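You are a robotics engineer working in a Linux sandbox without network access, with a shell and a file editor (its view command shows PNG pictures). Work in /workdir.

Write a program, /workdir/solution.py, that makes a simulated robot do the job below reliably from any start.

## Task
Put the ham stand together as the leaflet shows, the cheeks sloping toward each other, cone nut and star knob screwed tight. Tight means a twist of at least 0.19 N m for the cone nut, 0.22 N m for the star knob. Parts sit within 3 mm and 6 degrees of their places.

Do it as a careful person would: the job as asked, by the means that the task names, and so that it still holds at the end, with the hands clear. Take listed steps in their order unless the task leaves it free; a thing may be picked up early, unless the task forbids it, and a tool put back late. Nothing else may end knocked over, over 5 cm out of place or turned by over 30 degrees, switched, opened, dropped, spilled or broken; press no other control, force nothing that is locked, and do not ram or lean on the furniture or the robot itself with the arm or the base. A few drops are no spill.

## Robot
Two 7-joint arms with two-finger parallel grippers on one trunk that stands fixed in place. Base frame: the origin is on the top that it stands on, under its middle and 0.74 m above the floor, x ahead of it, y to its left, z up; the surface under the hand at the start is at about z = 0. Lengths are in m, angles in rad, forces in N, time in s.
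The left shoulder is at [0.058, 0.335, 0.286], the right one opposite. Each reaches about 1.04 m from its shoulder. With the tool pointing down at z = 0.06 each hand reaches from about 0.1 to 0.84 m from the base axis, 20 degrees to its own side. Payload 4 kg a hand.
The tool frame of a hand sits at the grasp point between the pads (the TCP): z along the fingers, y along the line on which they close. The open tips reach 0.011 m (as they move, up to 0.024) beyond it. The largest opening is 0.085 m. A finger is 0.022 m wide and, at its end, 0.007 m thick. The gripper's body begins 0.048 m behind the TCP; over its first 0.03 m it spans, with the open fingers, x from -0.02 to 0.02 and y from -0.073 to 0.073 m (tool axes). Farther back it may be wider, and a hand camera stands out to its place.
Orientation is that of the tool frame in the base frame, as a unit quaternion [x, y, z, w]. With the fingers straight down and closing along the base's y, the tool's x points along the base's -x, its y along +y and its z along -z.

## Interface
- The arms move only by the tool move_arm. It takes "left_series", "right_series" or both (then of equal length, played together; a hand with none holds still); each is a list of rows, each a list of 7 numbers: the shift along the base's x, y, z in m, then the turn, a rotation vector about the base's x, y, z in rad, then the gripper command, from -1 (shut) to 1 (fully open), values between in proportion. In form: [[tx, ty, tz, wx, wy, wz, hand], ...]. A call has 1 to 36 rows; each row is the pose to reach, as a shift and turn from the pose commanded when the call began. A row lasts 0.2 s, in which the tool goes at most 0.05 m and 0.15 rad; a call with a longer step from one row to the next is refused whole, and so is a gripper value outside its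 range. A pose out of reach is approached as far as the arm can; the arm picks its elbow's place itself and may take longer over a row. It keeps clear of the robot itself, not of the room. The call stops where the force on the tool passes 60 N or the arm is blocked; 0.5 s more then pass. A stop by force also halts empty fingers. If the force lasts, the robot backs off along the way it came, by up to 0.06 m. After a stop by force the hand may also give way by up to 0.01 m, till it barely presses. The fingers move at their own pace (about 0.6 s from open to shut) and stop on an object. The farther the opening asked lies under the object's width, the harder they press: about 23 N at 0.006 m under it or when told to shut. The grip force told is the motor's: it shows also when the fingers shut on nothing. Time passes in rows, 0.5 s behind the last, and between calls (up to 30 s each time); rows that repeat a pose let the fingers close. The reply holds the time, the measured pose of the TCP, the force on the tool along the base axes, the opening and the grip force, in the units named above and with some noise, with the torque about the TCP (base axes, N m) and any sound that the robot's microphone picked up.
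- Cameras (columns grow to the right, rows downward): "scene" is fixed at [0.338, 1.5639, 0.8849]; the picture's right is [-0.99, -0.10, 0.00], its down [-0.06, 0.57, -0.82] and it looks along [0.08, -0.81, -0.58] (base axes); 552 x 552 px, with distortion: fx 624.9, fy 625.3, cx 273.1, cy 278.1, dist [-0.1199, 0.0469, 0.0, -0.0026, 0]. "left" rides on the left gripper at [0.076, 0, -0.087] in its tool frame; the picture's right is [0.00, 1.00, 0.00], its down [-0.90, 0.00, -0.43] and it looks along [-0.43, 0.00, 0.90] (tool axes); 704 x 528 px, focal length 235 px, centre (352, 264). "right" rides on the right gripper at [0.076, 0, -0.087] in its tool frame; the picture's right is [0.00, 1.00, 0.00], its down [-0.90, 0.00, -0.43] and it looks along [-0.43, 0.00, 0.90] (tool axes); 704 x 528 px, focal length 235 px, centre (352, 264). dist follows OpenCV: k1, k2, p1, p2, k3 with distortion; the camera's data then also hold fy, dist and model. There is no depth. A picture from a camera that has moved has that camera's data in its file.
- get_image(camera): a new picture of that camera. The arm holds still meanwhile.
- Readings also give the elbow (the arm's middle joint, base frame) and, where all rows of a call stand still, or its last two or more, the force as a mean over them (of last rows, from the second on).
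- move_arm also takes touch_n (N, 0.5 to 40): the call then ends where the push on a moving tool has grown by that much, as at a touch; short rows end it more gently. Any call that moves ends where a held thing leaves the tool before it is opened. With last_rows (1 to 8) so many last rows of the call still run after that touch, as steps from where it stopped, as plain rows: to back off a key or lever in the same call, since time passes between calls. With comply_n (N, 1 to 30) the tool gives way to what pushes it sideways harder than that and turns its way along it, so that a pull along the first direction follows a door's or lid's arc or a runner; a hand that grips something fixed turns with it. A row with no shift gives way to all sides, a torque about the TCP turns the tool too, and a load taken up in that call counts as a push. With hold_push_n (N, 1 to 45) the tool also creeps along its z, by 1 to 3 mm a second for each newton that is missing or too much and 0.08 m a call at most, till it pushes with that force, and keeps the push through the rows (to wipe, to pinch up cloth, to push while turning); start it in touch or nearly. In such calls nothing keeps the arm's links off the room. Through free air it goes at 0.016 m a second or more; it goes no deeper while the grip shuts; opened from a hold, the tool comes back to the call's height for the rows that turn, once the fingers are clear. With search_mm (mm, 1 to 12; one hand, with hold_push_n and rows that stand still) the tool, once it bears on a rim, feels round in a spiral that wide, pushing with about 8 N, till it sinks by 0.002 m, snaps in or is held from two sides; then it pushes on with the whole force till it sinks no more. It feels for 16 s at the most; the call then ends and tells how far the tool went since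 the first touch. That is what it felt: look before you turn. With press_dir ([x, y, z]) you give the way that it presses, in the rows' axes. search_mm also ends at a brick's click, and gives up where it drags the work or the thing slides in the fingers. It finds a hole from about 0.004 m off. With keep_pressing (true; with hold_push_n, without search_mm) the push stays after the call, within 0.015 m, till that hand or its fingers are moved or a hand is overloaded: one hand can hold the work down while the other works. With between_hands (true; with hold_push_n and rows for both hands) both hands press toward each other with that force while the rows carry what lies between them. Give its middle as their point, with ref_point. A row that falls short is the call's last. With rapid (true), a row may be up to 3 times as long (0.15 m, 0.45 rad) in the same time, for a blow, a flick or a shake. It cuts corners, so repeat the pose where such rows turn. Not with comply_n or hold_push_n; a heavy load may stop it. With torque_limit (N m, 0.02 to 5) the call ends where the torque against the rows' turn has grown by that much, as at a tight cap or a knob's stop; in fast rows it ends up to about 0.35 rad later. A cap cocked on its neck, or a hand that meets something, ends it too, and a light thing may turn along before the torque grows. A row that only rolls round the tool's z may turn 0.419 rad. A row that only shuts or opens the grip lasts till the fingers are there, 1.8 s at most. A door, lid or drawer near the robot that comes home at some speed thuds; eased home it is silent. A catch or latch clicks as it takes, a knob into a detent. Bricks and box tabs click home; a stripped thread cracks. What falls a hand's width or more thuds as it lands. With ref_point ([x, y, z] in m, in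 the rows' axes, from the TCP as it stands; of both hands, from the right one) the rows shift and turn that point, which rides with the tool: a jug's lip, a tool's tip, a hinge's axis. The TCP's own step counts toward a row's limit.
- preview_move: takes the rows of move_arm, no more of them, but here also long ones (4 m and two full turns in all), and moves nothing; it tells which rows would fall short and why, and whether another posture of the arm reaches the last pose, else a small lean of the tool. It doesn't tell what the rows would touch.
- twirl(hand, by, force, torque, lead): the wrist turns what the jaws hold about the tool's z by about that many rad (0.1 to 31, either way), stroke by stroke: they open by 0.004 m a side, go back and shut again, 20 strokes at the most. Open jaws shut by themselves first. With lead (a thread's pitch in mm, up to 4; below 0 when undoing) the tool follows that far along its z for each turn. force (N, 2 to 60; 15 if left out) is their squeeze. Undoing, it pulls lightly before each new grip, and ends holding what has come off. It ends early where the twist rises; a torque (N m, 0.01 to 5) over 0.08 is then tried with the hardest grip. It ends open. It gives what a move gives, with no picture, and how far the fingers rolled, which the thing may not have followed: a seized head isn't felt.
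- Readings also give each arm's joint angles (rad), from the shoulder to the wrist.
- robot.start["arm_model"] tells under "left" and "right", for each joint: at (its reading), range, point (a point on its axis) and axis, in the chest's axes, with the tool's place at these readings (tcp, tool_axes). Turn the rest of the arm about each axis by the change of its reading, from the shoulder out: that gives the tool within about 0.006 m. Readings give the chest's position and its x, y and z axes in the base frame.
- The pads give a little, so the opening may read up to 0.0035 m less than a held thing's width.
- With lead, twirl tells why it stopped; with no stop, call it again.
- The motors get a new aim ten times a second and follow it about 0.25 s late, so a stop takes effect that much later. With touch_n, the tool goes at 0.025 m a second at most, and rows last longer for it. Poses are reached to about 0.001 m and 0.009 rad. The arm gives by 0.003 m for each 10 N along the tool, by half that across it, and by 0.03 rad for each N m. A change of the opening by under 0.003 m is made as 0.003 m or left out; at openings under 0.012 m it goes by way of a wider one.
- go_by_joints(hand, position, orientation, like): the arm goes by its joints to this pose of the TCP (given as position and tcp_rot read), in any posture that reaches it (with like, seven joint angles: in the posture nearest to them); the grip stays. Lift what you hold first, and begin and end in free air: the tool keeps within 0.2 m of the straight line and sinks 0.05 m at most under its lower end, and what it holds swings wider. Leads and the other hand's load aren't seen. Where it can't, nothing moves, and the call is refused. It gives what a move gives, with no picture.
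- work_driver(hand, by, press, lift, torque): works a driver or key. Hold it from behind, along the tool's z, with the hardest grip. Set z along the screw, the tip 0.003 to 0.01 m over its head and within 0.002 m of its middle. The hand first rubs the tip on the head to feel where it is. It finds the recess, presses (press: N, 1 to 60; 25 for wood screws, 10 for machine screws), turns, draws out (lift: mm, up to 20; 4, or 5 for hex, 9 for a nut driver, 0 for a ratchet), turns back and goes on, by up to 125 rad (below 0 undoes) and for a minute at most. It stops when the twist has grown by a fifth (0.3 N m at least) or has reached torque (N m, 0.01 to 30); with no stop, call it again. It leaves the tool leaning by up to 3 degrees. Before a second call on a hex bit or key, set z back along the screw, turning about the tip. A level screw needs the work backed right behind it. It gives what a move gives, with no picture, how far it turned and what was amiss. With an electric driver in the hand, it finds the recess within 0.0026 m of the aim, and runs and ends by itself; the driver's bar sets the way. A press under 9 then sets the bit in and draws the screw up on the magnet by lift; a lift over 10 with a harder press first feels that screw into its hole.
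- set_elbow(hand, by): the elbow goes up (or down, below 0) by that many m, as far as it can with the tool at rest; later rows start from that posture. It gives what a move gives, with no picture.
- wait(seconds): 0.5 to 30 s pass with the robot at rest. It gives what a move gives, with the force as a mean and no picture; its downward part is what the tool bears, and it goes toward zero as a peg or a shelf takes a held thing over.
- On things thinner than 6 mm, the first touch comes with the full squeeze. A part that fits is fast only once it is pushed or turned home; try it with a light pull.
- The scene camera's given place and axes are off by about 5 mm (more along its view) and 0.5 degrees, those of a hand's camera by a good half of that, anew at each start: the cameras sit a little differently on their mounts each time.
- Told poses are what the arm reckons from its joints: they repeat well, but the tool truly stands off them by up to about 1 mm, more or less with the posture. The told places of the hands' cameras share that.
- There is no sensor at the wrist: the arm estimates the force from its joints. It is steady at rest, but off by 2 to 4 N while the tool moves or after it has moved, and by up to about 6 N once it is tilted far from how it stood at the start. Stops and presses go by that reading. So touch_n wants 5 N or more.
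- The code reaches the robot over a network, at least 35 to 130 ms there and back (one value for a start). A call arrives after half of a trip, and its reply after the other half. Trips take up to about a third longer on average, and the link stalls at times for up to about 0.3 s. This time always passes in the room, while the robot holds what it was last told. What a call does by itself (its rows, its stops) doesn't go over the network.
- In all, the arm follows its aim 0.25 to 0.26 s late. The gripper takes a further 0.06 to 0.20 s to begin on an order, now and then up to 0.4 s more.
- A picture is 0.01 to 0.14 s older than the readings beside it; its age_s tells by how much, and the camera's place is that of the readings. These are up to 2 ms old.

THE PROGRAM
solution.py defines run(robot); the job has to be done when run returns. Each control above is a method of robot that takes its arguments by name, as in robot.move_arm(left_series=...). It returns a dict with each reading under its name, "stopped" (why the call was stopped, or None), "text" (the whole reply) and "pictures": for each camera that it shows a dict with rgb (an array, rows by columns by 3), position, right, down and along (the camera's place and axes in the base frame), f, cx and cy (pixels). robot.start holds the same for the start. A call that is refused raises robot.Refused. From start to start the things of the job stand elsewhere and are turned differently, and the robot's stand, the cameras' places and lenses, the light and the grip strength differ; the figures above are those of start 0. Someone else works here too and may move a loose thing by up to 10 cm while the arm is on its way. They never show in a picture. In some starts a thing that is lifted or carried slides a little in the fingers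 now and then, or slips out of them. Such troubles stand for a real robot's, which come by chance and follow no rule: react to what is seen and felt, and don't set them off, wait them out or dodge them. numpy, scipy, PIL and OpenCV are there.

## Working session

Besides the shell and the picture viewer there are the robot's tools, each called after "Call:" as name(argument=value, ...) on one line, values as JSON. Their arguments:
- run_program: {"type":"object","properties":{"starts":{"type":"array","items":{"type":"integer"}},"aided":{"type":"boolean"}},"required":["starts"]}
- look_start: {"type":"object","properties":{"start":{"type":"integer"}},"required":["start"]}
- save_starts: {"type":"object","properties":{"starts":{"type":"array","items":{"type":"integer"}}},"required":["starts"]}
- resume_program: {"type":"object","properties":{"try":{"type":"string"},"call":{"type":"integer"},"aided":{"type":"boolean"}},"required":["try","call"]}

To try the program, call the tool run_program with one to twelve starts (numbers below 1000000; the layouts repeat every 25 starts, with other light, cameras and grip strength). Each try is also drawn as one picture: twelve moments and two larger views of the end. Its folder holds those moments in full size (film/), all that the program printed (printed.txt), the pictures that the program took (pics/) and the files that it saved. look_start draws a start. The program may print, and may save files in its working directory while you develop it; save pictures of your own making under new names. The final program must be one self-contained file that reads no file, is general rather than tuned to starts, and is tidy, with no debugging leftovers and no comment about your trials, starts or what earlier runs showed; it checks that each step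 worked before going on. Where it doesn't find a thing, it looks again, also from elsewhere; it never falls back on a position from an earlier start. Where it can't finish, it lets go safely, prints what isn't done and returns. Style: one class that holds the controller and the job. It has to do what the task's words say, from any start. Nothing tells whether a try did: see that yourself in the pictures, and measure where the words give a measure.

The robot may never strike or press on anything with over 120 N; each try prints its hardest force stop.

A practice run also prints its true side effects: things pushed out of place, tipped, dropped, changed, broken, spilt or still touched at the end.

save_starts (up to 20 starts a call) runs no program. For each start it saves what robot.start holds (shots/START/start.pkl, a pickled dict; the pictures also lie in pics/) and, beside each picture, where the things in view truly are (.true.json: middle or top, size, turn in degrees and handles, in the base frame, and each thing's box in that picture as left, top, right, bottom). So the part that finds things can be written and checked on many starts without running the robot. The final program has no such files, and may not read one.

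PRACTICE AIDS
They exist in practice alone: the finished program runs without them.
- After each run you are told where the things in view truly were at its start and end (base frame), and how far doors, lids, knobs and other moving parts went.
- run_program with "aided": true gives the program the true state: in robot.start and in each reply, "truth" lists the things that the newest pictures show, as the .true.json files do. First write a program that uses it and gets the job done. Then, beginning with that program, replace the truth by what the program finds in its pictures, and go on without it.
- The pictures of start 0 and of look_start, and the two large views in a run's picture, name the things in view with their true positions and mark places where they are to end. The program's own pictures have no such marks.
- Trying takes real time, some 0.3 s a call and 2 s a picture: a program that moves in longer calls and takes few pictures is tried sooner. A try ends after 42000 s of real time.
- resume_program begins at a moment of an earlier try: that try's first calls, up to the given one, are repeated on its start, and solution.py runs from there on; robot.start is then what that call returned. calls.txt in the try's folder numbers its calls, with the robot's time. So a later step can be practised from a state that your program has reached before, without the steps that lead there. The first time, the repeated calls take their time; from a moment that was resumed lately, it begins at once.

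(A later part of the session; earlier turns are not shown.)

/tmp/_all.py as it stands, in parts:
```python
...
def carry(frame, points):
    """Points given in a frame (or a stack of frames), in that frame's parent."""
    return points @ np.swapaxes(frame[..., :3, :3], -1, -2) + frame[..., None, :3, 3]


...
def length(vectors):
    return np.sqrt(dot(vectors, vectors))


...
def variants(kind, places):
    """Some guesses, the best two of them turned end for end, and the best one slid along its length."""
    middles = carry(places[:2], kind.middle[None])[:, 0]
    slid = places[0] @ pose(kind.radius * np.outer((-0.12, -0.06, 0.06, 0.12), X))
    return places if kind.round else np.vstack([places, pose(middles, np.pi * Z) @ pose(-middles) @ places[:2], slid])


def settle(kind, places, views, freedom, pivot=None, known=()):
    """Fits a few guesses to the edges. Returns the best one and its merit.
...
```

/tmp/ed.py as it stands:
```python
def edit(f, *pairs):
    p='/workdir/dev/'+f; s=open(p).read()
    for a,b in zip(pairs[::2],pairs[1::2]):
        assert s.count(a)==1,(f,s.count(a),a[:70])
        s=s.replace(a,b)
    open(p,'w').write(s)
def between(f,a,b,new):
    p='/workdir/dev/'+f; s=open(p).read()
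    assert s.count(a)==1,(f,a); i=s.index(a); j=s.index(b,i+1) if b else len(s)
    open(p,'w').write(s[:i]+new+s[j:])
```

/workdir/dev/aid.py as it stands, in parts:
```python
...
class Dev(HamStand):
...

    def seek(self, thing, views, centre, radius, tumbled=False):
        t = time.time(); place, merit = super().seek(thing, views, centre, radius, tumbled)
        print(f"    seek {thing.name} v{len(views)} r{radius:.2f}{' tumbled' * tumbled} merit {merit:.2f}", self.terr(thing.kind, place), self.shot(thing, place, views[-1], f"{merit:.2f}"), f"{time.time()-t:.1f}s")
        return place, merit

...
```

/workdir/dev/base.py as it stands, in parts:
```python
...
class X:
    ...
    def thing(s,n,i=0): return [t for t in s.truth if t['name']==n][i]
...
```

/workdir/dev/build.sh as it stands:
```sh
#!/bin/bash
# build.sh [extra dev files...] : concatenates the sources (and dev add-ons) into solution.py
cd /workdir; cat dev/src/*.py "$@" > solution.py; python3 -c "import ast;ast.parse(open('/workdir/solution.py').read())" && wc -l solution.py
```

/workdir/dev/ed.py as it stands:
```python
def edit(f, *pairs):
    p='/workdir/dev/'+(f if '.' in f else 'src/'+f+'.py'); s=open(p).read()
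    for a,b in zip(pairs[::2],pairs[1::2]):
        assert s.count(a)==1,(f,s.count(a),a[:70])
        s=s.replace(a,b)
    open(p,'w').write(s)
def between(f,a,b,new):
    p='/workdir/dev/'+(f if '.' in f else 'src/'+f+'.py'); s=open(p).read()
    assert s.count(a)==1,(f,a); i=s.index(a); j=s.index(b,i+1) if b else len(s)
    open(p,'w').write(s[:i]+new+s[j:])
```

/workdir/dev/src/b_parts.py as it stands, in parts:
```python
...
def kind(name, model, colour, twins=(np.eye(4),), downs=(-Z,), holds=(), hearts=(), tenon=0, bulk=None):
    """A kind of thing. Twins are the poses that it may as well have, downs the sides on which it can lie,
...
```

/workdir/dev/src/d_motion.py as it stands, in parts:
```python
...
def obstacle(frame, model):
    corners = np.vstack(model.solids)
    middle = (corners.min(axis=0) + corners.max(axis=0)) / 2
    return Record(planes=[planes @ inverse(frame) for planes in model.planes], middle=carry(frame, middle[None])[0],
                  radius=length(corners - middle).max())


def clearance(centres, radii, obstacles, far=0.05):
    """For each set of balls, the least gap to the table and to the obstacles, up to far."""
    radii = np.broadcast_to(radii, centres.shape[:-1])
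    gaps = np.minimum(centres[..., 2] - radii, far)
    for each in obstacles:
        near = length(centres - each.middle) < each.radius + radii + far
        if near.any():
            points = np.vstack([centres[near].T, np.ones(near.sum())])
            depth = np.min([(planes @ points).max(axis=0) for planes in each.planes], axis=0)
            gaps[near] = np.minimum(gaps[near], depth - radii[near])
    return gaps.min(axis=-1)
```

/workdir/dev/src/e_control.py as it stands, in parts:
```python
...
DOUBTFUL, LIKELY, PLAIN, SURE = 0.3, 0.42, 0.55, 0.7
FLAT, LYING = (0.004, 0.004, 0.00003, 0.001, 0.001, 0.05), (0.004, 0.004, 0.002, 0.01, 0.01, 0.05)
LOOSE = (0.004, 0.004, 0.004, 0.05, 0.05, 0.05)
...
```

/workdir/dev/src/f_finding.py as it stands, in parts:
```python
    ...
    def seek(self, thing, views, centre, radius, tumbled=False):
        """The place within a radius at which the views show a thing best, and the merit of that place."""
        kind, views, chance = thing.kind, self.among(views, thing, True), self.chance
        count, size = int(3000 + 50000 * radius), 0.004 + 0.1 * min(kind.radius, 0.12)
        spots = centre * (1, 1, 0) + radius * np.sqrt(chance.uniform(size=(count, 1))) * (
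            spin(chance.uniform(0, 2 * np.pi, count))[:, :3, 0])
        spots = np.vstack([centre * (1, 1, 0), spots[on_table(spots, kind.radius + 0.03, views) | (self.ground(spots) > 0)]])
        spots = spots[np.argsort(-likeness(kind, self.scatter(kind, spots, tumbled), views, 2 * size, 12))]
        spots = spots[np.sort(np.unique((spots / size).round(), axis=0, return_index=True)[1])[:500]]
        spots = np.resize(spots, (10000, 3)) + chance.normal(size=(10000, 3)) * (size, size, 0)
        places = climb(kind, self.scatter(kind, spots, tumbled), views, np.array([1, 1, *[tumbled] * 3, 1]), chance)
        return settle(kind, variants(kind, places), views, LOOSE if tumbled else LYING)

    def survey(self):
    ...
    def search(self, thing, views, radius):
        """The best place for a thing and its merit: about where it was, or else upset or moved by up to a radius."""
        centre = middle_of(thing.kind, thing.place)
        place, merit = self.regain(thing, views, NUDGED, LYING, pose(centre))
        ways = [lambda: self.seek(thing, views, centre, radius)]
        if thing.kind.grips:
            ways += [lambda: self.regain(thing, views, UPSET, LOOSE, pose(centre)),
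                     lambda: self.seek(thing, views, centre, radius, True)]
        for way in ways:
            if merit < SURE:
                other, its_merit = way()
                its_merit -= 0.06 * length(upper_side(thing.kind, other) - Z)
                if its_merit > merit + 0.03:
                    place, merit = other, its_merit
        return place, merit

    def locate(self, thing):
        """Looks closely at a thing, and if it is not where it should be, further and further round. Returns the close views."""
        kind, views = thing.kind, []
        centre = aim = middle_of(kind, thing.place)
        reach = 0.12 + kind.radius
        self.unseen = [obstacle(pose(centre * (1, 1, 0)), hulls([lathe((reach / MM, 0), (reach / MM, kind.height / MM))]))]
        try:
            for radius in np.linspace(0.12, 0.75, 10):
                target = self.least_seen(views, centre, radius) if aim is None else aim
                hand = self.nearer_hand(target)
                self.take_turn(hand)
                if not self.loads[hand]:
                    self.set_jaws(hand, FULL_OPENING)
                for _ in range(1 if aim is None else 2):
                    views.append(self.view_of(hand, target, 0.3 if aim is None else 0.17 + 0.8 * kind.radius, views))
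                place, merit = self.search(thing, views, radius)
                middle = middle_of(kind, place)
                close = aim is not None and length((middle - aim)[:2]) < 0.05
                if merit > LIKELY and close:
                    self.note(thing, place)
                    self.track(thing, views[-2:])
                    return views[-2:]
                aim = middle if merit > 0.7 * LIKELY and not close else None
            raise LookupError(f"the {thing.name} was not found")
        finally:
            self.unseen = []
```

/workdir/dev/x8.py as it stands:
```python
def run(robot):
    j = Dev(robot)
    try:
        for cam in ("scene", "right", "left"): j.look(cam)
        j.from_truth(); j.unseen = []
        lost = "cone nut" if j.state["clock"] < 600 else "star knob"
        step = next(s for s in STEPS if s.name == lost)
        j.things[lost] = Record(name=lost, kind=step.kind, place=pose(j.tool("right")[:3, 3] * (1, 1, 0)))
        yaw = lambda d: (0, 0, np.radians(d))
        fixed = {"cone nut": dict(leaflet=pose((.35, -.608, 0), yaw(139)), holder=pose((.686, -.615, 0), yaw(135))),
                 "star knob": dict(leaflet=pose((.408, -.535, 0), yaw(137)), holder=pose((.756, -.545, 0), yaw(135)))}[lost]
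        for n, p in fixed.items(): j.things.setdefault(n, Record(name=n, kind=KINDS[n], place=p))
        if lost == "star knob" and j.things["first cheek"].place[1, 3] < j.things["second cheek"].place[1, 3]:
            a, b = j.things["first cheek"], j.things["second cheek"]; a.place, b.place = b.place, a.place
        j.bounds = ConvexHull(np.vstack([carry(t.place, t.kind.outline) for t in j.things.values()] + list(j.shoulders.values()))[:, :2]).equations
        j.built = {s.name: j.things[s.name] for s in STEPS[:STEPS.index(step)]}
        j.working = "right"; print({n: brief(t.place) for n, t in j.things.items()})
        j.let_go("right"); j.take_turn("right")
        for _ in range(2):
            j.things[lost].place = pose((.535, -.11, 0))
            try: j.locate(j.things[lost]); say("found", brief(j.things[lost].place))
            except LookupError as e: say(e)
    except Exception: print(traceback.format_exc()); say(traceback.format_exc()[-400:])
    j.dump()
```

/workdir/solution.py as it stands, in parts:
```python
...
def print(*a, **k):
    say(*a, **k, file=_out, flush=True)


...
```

Call:
resume_program(try="038_start257", call=500, aided=true)

```text
start 257: the program ran to its end; ended at 1362 s after 147 calls; force stops 0; side effects: none; picture: runs/042_start257/film.png
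truly, at the start (base frame, m): ham stand board middle [0.551, -0.23, 0.02], turned -134.0 degrees; stand post middle [0.197, -0.019, 0.1], turned -40.0 degrees; stand arm middle [0.417, 0.021, 0.009], turned -117.0 degrees; hoof rest middle [0.216, -0.109, 0.049], turned 137.0 degrees; side cheek middle [0.858, -0.447, 0.039], turned -84.0 degrees; side cheek middle [0.68, -0.375, 0.039], turned 134.0 degrees; steel dish middle [0.775, -0.33, 0.008], turned -67.0 degrees; cone nut middle [0.968, -0.461, 0.014], turned -52.0 degrees; star knob middle [0.535, -0.052, 0.014], turned -112.0 degrees; leaflet middle [0.408, -0.535, 0.133], turned 137.0 degrees; parts block middle [0.256, -0.146, 0.013], turned 137.0 degrees; cheek holder middle [0.756, -0.545, 0.013], turned 135.0 degrees
truly, at the end (base frame, m): 
found [0.3504 0.0971 0.028 ] z[ 0. -0. -1.] yaw -150.68
found [0.3507 0.0966 0.028 ] z[ 0. -0. -1.] yaw -30.14
built 6 calls 147 troubles
```

```bash
cd /workdir && grep -v "^{" runs/041_start248/log.txt | cut -c1-150 | head -40; echo; grep -v "^{" runs/042_start257/log.txt | cut -c1-150 | head -60
```

```text
  [5] move_arm {} [720.5 -147.6 270.3] F [-1.0, -0.9, -0.2] T [0.23, -0.22, 0.16] w 0.0851 0.1 right hand out of reach, approached as far as the arm c
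    calibrate 6 [0.3 -2.4 -0.4] [ 0.12  0.03 -0.12] err [0.3 1.1 0.6] tilt 0/0 dyaw -0
   locate cone nut 41
    regain cone nut merit 0.00 moved [-0.4 -0.4 0.0] 0.0deg err [-1940.4 -37.4 748.0] tilt 0/118 dyaw 0 <<<BAD #0 0.8s
    seek cone nut v2 r0.12 merit 0.25 err [-1894.5 -126.2 740.7] tilt 90/118 dyaw 0 <<<BAD #1 0.5s
    regain cone nut merit 0.00 moved [-0.3 -0.3 0.2] 0.0deg err [-1940.3 -37.3 748.2] tilt 0/118 dyaw 0 <<<BAD #2 0.3s
    seek cone nut v2 r0.12 tumbled merit 0.42 err [-1889.8 -112.3 758.1] tilt 24/118 dyaw 0 <<<BAD #3 0.5s
    regain cone nut merit 0.00 moved [0.3 0.2 0.0] 0.0deg err [-1939.7 -36.8 748.0] tilt 0/118 dyaw 0 <<<BAD #4 0.9s
    seek cone nut v4 r0.19 merit 0.39 err [-1885.5 -122.0 748.7] tilt 0/118 dyaw 0 <<<BAD #5 0.9s
    regain cone nut merit 0.00 moved [0.4 0.3 -0.2] 0.1deg err [-1939.6 -36.7 747.8] tilt 0/118 dyaw 0 <<<BAD #6 0.5s
    seek cone nut v4 r0.19 tumbled merit 0.49 err [-1885.6 -117.0 751.6] tilt 19/118 dyaw 0 <<<BAD #7 0.9s
    track cone nut 0.80/1 moved [-0.7 0.4 -0.1] [ 0.  -0.   0.3] err [-1886.3 -116.6 751.4] tilt 19/118 dyaw 0 <<<BAD #8
   locate cone nut 66
    regain cone nut merit 0.00 moved [0.5 -0.3 0.1] 0.0deg err [-1939.5 -37.3 748.1] tilt 0/118 dyaw 0 <<<BAD #9 0.6s
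    seek cone nut v2 r0.12 merit 0.21 err [-1949.5 55.0 741.7] tilt 90/118 dyaw 0 <<<BAD #10 0.4s
    regain cone nut merit 0.00 moved [0.4 -0.2 0.5] 0.0deg err [-1939.6 -37.2 748.5] tilt 0/118 dyaw 0 <<<BAD #11 0.3s
    seek cone nut v2 r0.12 tumbled merit 0.26 err [-1897.0 -118.0 760.2] tilt 45/118 dyaw 0 <<<BAD #12 0.5s
    regain cone nut merit 0.00 moved [0.6 -0.2 0.2] 0.0deg err [-1939.4 -37.2 748.2] tilt 0/118 dyaw 0 <<<BAD #13 0.6s
    seek cone nut v3 r0.19 merit 0.33 err [-1946.1 70.3 740.7] tilt 90/118 dyaw 0 <<<BAD #14 0.7s
    regain cone nut merit 0.00 moved [0.4 -0.1 0.5] 0.0deg err [-1939.6 -37.1 748.5] tilt 0/118 dyaw 0 <<<BAD #15 0.4s
    seek cone nut v3 r0.19 tumbled merit 0.26 err [-1954.4 60.8 758.4] tilt 73/118 dyaw 0 <<<BAD #16 0.7s
    regain cone nut merit 0.00 moved [1.8 -1.0 -0.2] 0.0deg err [-1938.2 -38.0 747.8] tilt 0/118 dyaw 0 <<<BAD #17 1.0s
    seek cone nut v5 r0.26 merit 0.45 err [-1878.0 -120.2 737.9] tilt 118/118 dyaw 0 <<<BAD #18 0.9s
    regain cone nut merit 0.00 moved [1.4 -0.7 -0.2] 1.4deg err [-1938.6 -37.7 747.8] tilt 1/118 dyaw 0 <<<BAD #19 0.6s
    seek cone nut v5 r0.26 tumbled merit 0.56 err [-1879.6 -120.4 751.3] tilt 15/118 dyaw 0 <<<BAD #20 1.0s
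    regain cone nut merit 0.00 moved [1.9 0.1 -0.4] 0.0deg err [-1938.1 -36.9 747.6] tilt 0/118 dyaw 0 <<<BAD #21 1.2s
    seek cone nut v7 r0.33 merit 0.32 err [-1880.8 -120.8 738.5] tilt 118/118 dyaw 0 <<<BAD #22 1.4s
    regain cone nut merit 0.00 moved [1.4 -0.6 0.0] 1.4deg err [-1938.6 -37.6 748.0] tilt 1/118 dyaw 0 <<<BAD #23 0.9s
    seek cone nut v7 r0.33 tumbled merit 0.37 err [-1886.1 -125.7 746.0] tilt 72/118 dyaw 0 <<<BAD #24 1.4s
    regain cone nut merit 0.00 moved [1.9 0.1 -0.4] 0.0deg err [-1938.1 -36.9 747.6] tilt 0/118 dyaw 0 <<<BAD #25 1.2s
    seek cone nut v8 r0.40 merit 0.28 err [-2135.0 26.1 741.1] tilt 90/118 dyaw 0 <<<BAD #26 1.4s
    regain cone nut merit 0.00 moved [1.4 -0.6 0.0] 1.4deg err [-1938.6 -37.6 748.0] tilt 1/118 dyaw 0 <<<BAD #27 1.0s
    seek cone nut v8 r0.40 tumbled merit 0.47 err [-1884.8 -116.7 751.9] tilt 13/118 dyaw 0 <<<BAD #28 1.6s
    regain cone nut merit 0.00 moved [1.9 -0.1 -0.4] 0.0deg err [-1938.1 -37.1 747.6] tilt 0/118 dyaw 0 <<<BAD #29 1.7s
    seek cone nut v10 r0.47 merit 0.41 err [-1887.0 -121.0 748.8] tilt 0/118 dyaw 0 <<<BAD #30 1.9s
    regain cone nut merit 0.00 moved [1.5 0.1 -0.8] 1.0deg err [-1938.5 -36.9 747.2] tilt 1/118 dyaw 0 <<<BAD #31 1.3s
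    seek cone nut v10 r0.47 tumbled merit 0.51 err [-1882.9 -118.7 750.8] tilt 13/118 dyaw 0 <<<BAD #32 2.1s
    track cone nut 0.73/1 moved [-2.9 1.9 -1.0] [-0.  -0.   0.1] err [-1885.8 -116.8 749.8] tilt 13/118 dyaw 0 <<<BAD #33

    calibrate 6 [2.4 -0.5 4.6] [-0.22 -0.19 -0.12] err [0.5 1.3 0.3] tilt 0/0 dyaw 0
   locate star knob 33
    regain star knob merit 0.04 moved [-0.5 -3.0 -0.4] 0.7deg err [182.5 -208.0 -0.4] tilt 0/179 dyaw 0 <<<BAD #0 1.0s
    seek star knob v2 r0.12 merit 0.26 err [175.5 -279.5 30.6] tilt 90/179 dyaw 0 <<<BAD #1 0.5s
    regain star knob merit 0.03 moved [-0.2 -2.5 -0.7] 1.5deg err [182.8 -207.5 -0.7] tilt 1/179 dyaw 0 <<<BAD #2 0.3s
    seek star knob v2 r0.12 tumbled merit 0.37 err [173.2 -284.7 35.1] tilt 77/179 dyaw 0 <<<BAD #3 0.5s
    regain star knob merit 0.04 moved [0.7 -2.0 0.8] 0.1deg err [183.7 -207.0 0.8] tilt 0/179 dyaw 0 <<<BAD #4 1.0s
    seek star knob v4 r0.19 merit 0.25 err [167.3 -292.7 32.1] tilt 74/179 dyaw 0 <<<BAD #5 0.9s
    regain star knob merit 0.04 moved [0.2 -2.0 0.9] 2.9deg err [183.2 -207.0 0.9] tilt 3/179 dyaw 0 <<<BAD #6 0.6s
    seek star knob v4 r0.19 tumbled merit 0.41 err [170.0 -387.0 159.0] tilt 5/179 dyaw 0 <<<BAD #7 0.8s
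    regain star knob merit 0.03 moved [0.6 -2.8 0.3] 1.6deg err [183.6 -207.8 0.3] tilt 0/179 dyaw 0 <<<BAD #8 1.3s
    seek star knob v6 r0.26 merit 0.22 err [174.2 -290.2 31.7] tilt 90/179 dyaw 0 <<<BAD #9 1.3s
    regain star knob merit 0.03 moved [0.1 -2.3 0.0] 2.6deg err [183.1 -207.3 0.0] tilt 2/179 dyaw 0 <<<BAD #10 0.9s
    seek star knob v6 r0.26 tumbled merit 0.38 err [244.2 -243.1 6.3] tilt 34/179 dyaw 0 <<<BAD #11 1.4s
    regain star knob merit 0.02 moved [0.9 -3.8 -1.4] 2.4deg err [183.9 -208.8 -1.4] tilt 0/179 dyaw 0 <<<BAD #12 1.4s
    seek star knob v8 r0.33 merit 0.63 err [-0.1 2.2 -0.7] tilt 180/179 dyaw 0 #13 1.2s
    regain star knob merit 0.02 moved [0.2 -2.8 -1.1] 3.7deg err [183.2 -207.8 -1.1] tilt 3/179 dyaw 0 <<<BAD #14 1.0s
    seek star knob v8 r0.33 tumbled merit 0.55 err [0.5 1.0 -4.7] tilt 166/179 dyaw 0 #15 1.3s
    regain star knob merit 0.03 moved [0.2 -3.3 -1.3] 4.1deg err [183.2 -208.3 -1.3] tilt 0/179 dyaw 0 <<<BAD #16 1.5s
    seek star knob v10 r0.40 merit 0.78 err [-1.4 1.7 -1.4] tilt 180/179 dyaw 0 #17 1.5s
    track star knob 0.69/1 moved [-0.2 0.3 -0.0] [ 0.1  0.1 -0.3] err [-1.6 2.1 -0.0] tilt 180/179 dyaw 0 #18
   locate star knob 94
    regain star knob merit 0.03 moved [-0.9 -4.1 -0.6] 0.1deg err [182.1 -209.1 -0.6] tilt 0/179 dyaw 0 <<<BAD #19 0.6s
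    seek star knob v2 r0.12 merit 0.23 err [266.8 -247.3 26.4] tilt 180/179 dyaw 0 <<<BAD #20 0.5s
    regain star knob merit 0.03 moved [-1.2 -4.0 -4.8] 1.0deg err [181.8 -209.0 -4.8] tilt 0/179 dyaw 0 <<<BAD #21 0.3s
    seek star knob v2 r0.12 tumbled merit 0.40 err [251.2 -274.2 8.7] tilt 49/179 dyaw 0 <<<BAD #22 0.5s
    regain star knob merit 0.02 moved [0.3 -2.7 -1.9] 0.6deg err [183.3 -207.7 -1.9] tilt 0/179 dyaw 0 <<<BAD #23 1.0s
    seek star knob v4 r0.19 merit 0.37 err [170.7 -278.9 29.8] tilt 74/179 dyaw 0 <<<BAD #24 1.0s
    regain star knob merit 0.02 moved [0.5 -2.8 -3.7] 0.8deg err [183.5 -207.8 -3.7] tilt 0/179 dyaw 0 <<<BAD #25 0.6s
    seek star knob v4 r0.19 tumbled merit 0.30 err [242.3 -264.6 8.7] tilt 53/179 dyaw 0 <<<BAD #26 1.0s
    regain star knob merit 0.02 moved [2.0 -2.5 -0.9] 0.6deg err [185.0 -207.5 -0.9] tilt 0/179 dyaw 0 <<<BAD #27 1.4s
    seek star knob v6 r0.26 merit 0.23 err [160.0 -290.0 29.7] tilt 74/179 dyaw 0 <<<BAD #28 1.4s
    regain star knob merit 0.02 moved [1.6 -2.4 -2.4] 1.9deg err [184.6 -207.4 -2.4] tilt 1/179 dyaw 0 <<<BAD #29 1.0s
    seek star knob v6 r0.26 tumbled merit 0.42 err [242.0 -245.4 7.2] tilt 48/179 dyaw 0 <<<BAD #30 1.5s
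    regain star knob merit 0.02 moved [1.8 -2.7 -1.2] 0.6deg err [184.8 -207.7 -1.2] tilt 0/179 dyaw 0 <<<BAD #31 1.6s
    seek star knob v8 r0.33 merit 0.55 err [2.2 1.0 0.3] tilt 180/179 dyaw 0 #32 1.4s
    regain star knob merit 0.03 moved [0.8 -2.9 -1.2] 4.3deg err [183.8 -207.9 -1.2] tilt 3/179 dyaw 0 <<<BAD #33 1.2s
    seek star knob v8 r0.33 tumbled merit 0.54 err [18.7 -7.9 10.6] tilt 172/179 dyaw 0 <<<BAD #34 1.5s
    regain star knob merit 0.03 moved [1.2 -2.3 -1.0] 2.2deg err [184.2 -207.3 -1.0] tilt 0/179 dyaw 0 <<<BAD #35 1.9s
    seek star knob v10 r0.40 merit 0.79 err [-1.3 1.6 -0.9] tilt 180/179 dyaw 0 #36 1.8s
    track star knob 0.72/1 moved [-0.0 0.0 -0.0] [ 0.1  0.1 -0.3] err [-1.3 1.6 -0.0] tilt 180/179 dyaw 0 #37
```

```bash
cd /workdir && cp dev/solution_038.py solution.py; sed -n '/^def distinct/,/^def settle/p' solution.py; python3 - <<'E'
import glob,re,collections,numpy as np
A=collections.defaultdict(list)
for f in sorted(glob.glob('runs/02[4-9]*/log.txt')+glob.glob('runs/03[0-7]*/log.txt')):
    L=open(f).read().split('\n');cur=None
    for l in L:
        if m:=re.match(r'   locate (.*) \d+',l): cur=m[1];M=[];rounds=0
        elif cur and (m:=re.match(r'    (regain|seek) '+cur+r' .*?merit ([-\d.]+)',l)): M.append(float(m[2]))
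        elif cur and l.startswith('    track '+cur):
            A[cur.split()[-1]].append((max(M[-4:]),len(M),f.split('/')[1],'BAD' in l));cur=None
for k,v in A.items():
    v.sort();print(k,len(v),np.percentile([x[0] for x in v],[1,5,25,50]).round(2),[(x[0],x[1],x[2][:3]+x[2][9:])+(('BAD',) if x[3] else ()) for x in v if x[0]<.56][:12])
E
```

```text
def distinct(kind, places, scores, count):
    """The best places, leaving out those that lie close to a better one."""
    order = np.argsort(-scores)[:60 * count]
    corners = np.vstack([kind.middle, kind.middle + 0.6 * kind.radius * (Z if kind.round else np.eye(3))])
    marks, chosen = carry(places[order], corners), []
    while len(order) and len(chosen) < count:
        chosen.append(order[0])
        far = length(marks - marks[0]).max(axis=1) > 0.35 * kind.radius
        order, marks = order[far], marks[far]
    return places[chosen]


def climb(kind, places, views, freedom, chance):
    """Lets the most promising guesses grope their way to the best agreement. Returns a few, the best one first.

    freedom weighs the shifts along and the turns about the base's axes by which they may move.
    """
    size = 0.004 + 0.1 * min(kind.radius, 0.12)
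    places = distinct(kind, places, likeness(kind, places, views, size, 32), 60)
    for stage in range(12):
        blur = size * 0.8 ** stage
        steps = chance.normal(size=(20, len(places), 6)) * blur * np.repeat([1, 1.6 / kind.radius], 3) * freedom
        steps *= chance.uniform(size=steps.shape) < np.linspace(0, 1, 20)[:, None, None] ** 0.5
        middles = carry(places, kind.middle[None])[:, 0]
        tried = pose(middles + steps[..., :3], steps[..., 3:]) @ pose(-middles) @ places
        scores = likeness(kind, tried.reshape(-1, 4, 4), views, 0.7 * blur).reshape(20, -1)
        places = distinct(kind, tried[scores.argmax(axis=0), np.arange(len(places))], scores.max(axis=0),
                          max(4, int(60 * 0.75 ** stage)))
    return places


def variants(kind, places):
    """Some guesses, the best two of them turned end for end, and the best one slid along its length."""
    middles = carry(places[:2], kind.middle[None])[:, 0]
    slid = places[0] @ pose(kind.radius * np.outer((-0.12, -0.06, 0.06, 0.12), X))
    return places if kind.round else np.vstack([places, pose(middles, np.pi * Z) @ pose(-middles) @ places[:2], slid])


def settle(kind, places, views, freedom, pivot=None, known=()):
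dish 131 [0.65 0.7  0.74 0.78] []
nut 206 [0.64 0.71 0.83 0.88] [(0.49, 8, '026153', 'BAD')]
cheek 234 [0.64 0.67 0.8  0.88] []
post 95 [0.64 0.67 0.72 0.75] []
arm 121 [0.72 0.8  0.89 0.96] []
knob 153 [0.49 0.64 0.71 0.76] [(0.43, 4, '025134'), (0.49, 8, '025134'), (0.49, 20, '025134')]
rest 96 [0.55 0.56 0.63 0.64] [(0.53, 4, '028199'), (0.55, 4, '025139')]
board 43 [0.84 0.87 0.94 0.99] []
```

```bash
cd /workdir/dev && python3 - <<'E'
from ed import *
edit('d_motion','return gaps.min(axis=-1)','return gaps.min(axis=-1, initial=far)')
edit('f_finding','''    def seek(self, thing''','''    def has_room(self, thing, places):
        """Whether a part could be at these places without being inside another thing."""
        others = [obstacle(other.place, other.kind.bulk) for other in self.things.values() if other is not thing]
        heart = thing.kind.hearts[len(thing.kind.hearts) // 2:][:1]
        return clearance(carry(places, heart), 0, others) > -0.003

    def seek(self, thing''',
'''        return settle(kind, variants(kind, places), views, LOOSE if tumbled else LYING)
''','''        free = self.has_room(thing, places)
        return settle(kind, variants(kind, places[free] if free.any() else places), views, LOOSE if tumbled else LYING)
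''',
'''                if its_merit > merit + 0.03:
                    place, merit = other, its_merit
        return place, merit

    def locate''','''                if its_merit > merit + 0.03 and self.has_room(thing, other):
                    place, merit = other, its_merit
        return place, merit

    def locate''',
'''        """Looks closely at a thing, and if it is not where it should be, further and further round. Returns the close views."""''',
'''        """Looks closely at a thing, and if it is not where it should be, further and further round. Returns the close views.

        A faint likeness away from the thing's last place counts only when the whole table shows no better one.
        """''',
'''                if merit > LIKELY and close:''','''                faint_will_do = length((middle - centre)[:2]) < 0.04 or radius > 0.65
                if close and merit > (LIKELY if faint_will_do else PLAIN):''')
E
cd /workdir && sed -i 's/for _ in range(2):/for _ in range(1):/' dev/x8.py && dev/build.sh dev/aid.py dev/x8.py
```

```text
2033 solution.py
```

Call:
resume_program(try="038_start248", call=163, aided=true)

```text
start 248: the program ran to its end; ended at 593 s after 128 calls; force stops 0; side effects: ham cone on the floor; picture: runs/043_start248/film.png
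truly, at the start (base frame, m): ham stand board middle [0.514, -0.329, 0.02], turned 137.0 degrees; stand post middle [0.588, -0.195, 0.1], turned -123.0 degrees; stand arm middle [0.372, -0.027, 0.009], turned 34.0 degrees; hoof rest middle [0.17, -0.155, 0.049], turned 164.0 degrees; side cheek middle [0.827, -0.663, 0.039], turned 163.0 degrees; side cheek middle [0.539, -0.558, 0.039], turned -32.0 degrees; steel dish middle [0.781, -0.439, 0.008], turned 17.0 degrees; cone nut middle [0.714, -0.519, 0.014], turned -20.0 degrees; star knob middle [0.215, 0.005, 0.014], turned -129.0 degrees; leaflet middle [0.35, -0.608, 0.133], turned 139.0 degrees; parts block middle [0.223, -0.171, 0.013], turned 164.0 degrees; cheek holder middle [0.686, -0.615, 0.013], turned 135.0 degrees
truly, at the end (base frame, m): ham stand board middle [0.514, -0.329, 0.02], turned 137.0 degrees; stand post middle [0.588, -0.195, 0.1], turned -123.0 degrees; stand arm middle [0.372, -0.027, 0.009], turned 34.0 degrees; hoof rest middle [0.17, -0.155, 0.049], turned 164.0 degrees; side cheek middle [0.827, -0.663, 0.039], turned 163.0 degrees; side cheek middle [0.539, -0.558, 0.039], turned -32.0 degrees; steel dish middle [0.59, -0.4, 0.036], turned 45.0 degrees; star knob middle [0.215, 0.005, 0.014], turned -129.0 degrees; cheek holder middle [0.686, -0.615, 0.013], turned 135.0 degrees; empty drink can middle [1.046, -0.792, 0.068], turned -33.0 degrees; empty drink can middle [1.167, -0.601, 0.068], turned -156.0 degrees; leaflet middle [0.35, -0.608, 0.133], turned 139.0 degrees
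the cone nut was not found
built 1 calls 128 troubles
```

Call:
resume_program(try="038_start257", call=502, aided=true)

```text
start 257: the program ran to its end; ended at 1377 s after 139 calls; force stops 0; side effects: ham knob on the floor; picture: runs/044_start257/film.png
truly, at the start (base frame, m): ham stand board middle [0.551, -0.23, 0.02], turned -134.0 degrees; stand post middle [0.197, -0.019, 0.1], turned -40.0 degrees; stand arm middle [0.417, 0.021, 0.009], turned -117.0 degrees; hoof rest middle [0.216, -0.109, 0.049], turned 137.0 degrees; side cheek middle [0.858, -0.447, 0.039], turned -84.0 degrees; side cheek middle [0.68, -0.375, 0.039], turned 134.0 degrees; steel dish middle [0.775, -0.33, 0.008], turned -67.0 degrees; cone nut middle [0.968, -0.461, 0.014], turned -52.0 degrees; star knob middle [0.535, -0.052, 0.014], turned -112.0 degrees; leaflet middle [0.408, -0.535, 0.133], turned 137.0 degrees; parts block middle [0.256, -0.146, 0.013], turned 137.0 degrees; cheek holder middle [0.756, -0.545, 0.013], turned 135.0 degrees
truly, at the end (base frame, m): ham stand board middle [0.55, -0.23, 0.02], turned -134.0 degrees; stand post middle [0.457, -0.328, 0.106], turned -133.0 degrees; stand arm middle [0.481, -0.302, 0.186], turned -133.0 degrees; hoof rest middle [0.216, -0.109, 0.049], turned 137.0 degrees; side cheek middle [0.522, -0.196, 0.047], turned 46.0 degrees; side cheek middle [0.586, -0.257, 0.047], turned -133.0 degrees; steel dish middle [0.623, -0.154, 0.036], turned -74.0 degrees; cone nut middle [0.623, -0.154, 0.051], turned 129.0 degrees; parts block middle [0.256, -0.146, 0.013], turned 137.0 degrees; leaflet middle [0.408, -0.535, 0.133], turned 137.0 degrees
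the star knob was not found
built 6 calls 139 troubles
```

```bash
cd /workdir && dev/build.sh && cp solution.py dev/solution_045.py && rm -rf dev/src_045 && cp -r dev/src dev/src_045 && cd dev && export OMP_NUM_THREADS=1 OPENBLAS_NUM_THREADS=1; (python3 routes.py 3 $(seq 0 12) > /tmp/r1.txt 2>&1 & sleep 2; python3 routes.py 3 $(seq 13 24) > /tmp/r2.txt 2>&1; wait); cat /tmp/r1.txt /tmp/r2.txt
```

```text
1806 solution.py
0 dish:l2 nut:l7>l2 cheek:l1 cheek:l0 post:r1 arm:r8>r1 knob:r1 hoof:r4 arm gap 8 28s
1 dish:r8>r2 nut:r6>r0 cheek:r0 cheek:r0 post:r0 arm:r1 knob:l3 hoof:r4 arm gap 25 27s
2 dish:r2 nut:r9>r2 cheek:r3 cheek:r0 post:r0 arm:r1 knob:r0 hoof:l1 arm gap 4 25s
3 dish:r4 nut:r12>r2 cheek:r5 cheek:r6>r0 post:r0 arm:r0 knob:r0 hoof:r1 arm gap 2 35s
4 dish:r2 nut:r7>r2 cheek:r0 cheek:r0 post:r0 arm:r0 knob:r2 hoof:r3 arm gap 34 29s
5 dish:r2 nut:r3 cheek:r0 cheek:r0 post:r0 arm:r0 knob:r0 hoof:r3 arm gap 10 9s
6 dish:r2 nut:r7>r2 cheek:r3 cheek:r1 post:r1 arm:r1 knob:r0 hoof:r2 arm gap 8 26s
7 dish:r2 nut:NONE cheek:r1 cheek:r0 post:r0 arm:r0 knob:r0 hoof:r2 arm gap 38 16s
8 dish:r2 nut:r7>r3 cheek:r1 cheek:r0 post:r0 arm:r0 knob:r0 hoof:r3 arm gap 22 25s
9 dish:r2 nut:l4 cheek:r4 cheek:r0 post:r0 arm:l7>r2 knob:r0 hoof:r1 arm gap 47 15s
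10 dish:r2 nut:r7>r2 cheek:r0 cheek:r0 post:r5 arm:r0 knob:r0 hoof:r2 arm gap 13 38s
11 dish:r2 nut:r2 cheek:r0 cheek:r3 post:r1 arm:r1 knob:r0 hoof:r3 arm gap 20 12s
12 dish:r2 nut:r5>r0 cheek:r1 cheek:r0 post:r0 arm:r0 knob:r0 hoof:r2 arm gap 48 28s
13 dish:r2 nut:r8>r2 cheek:r1 cheek:r0 post:r0 arm:r0 knob:r0 hoof:r3 arm gap 29 23s
14 dish:r2 nut:r7>r2 cheek:r5 cheek:r4 post:r0 arm:r0 knob:r0 hoof:r4 arm gap 41 21s
15 dish:r2 nut:r10>r2 cheek:r19>r0 cheek:r14>r0 post:r0 arm:r0 knob:r0 hoof:r2 arm gap 2 44s
16 dish:r2 nut:r8>r3 cheek:r0 cheek:r0 post:r1 arm:r2 knob:r0 hoof:r1 arm gap 27 27s
17 dish:r2 nut:r7>r2 cheek:r0 cheek:r0 post:r0 arm:r1 knob:r0 hoof:r2 arm gap 23 24s
18 dish:r2 nut:r8>r2 cheek:r0 cheek:r0 post:r0 arm:r0 knob:r0 hoof:r1 arm gap 21 22s
19 dish:r2 nut:r8>l3 cheek:r1 cheek:r1 post:r0 arm:r2 knob:r0 hoof:r2 arm gap 48 33s
20 dish:r2 nut:r7>r2 cheek:r0 cheek:r0 post:r0 arm:r0 knob:r0 hoof:r3 arm gap 18 30s
21 dish:r2 nut:r7>r2 cheek:r0 cheek:r0 post:r1 arm:r2 knob:r1 hoof:r1 arm gap 16 27s
22 dish:r2 nut:r17>r7>r3 cheek:r0 cheek:r2 post:r0 arm:r1 knob:r0 hoof:r3 arm gap 41 46s
23 dish:r2 nut:r7>r2 cheek:r4 cheek:r0 post:r0 arm:r0 knob:r0 hoof:r4 arm gap 39 25s
24 dish:l2 nut:l7>l3 cheek:l0 cheek:l1 post:r4 arm:l7 knob:r1 hoof:r10>r5 arm gap 25 52s
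```

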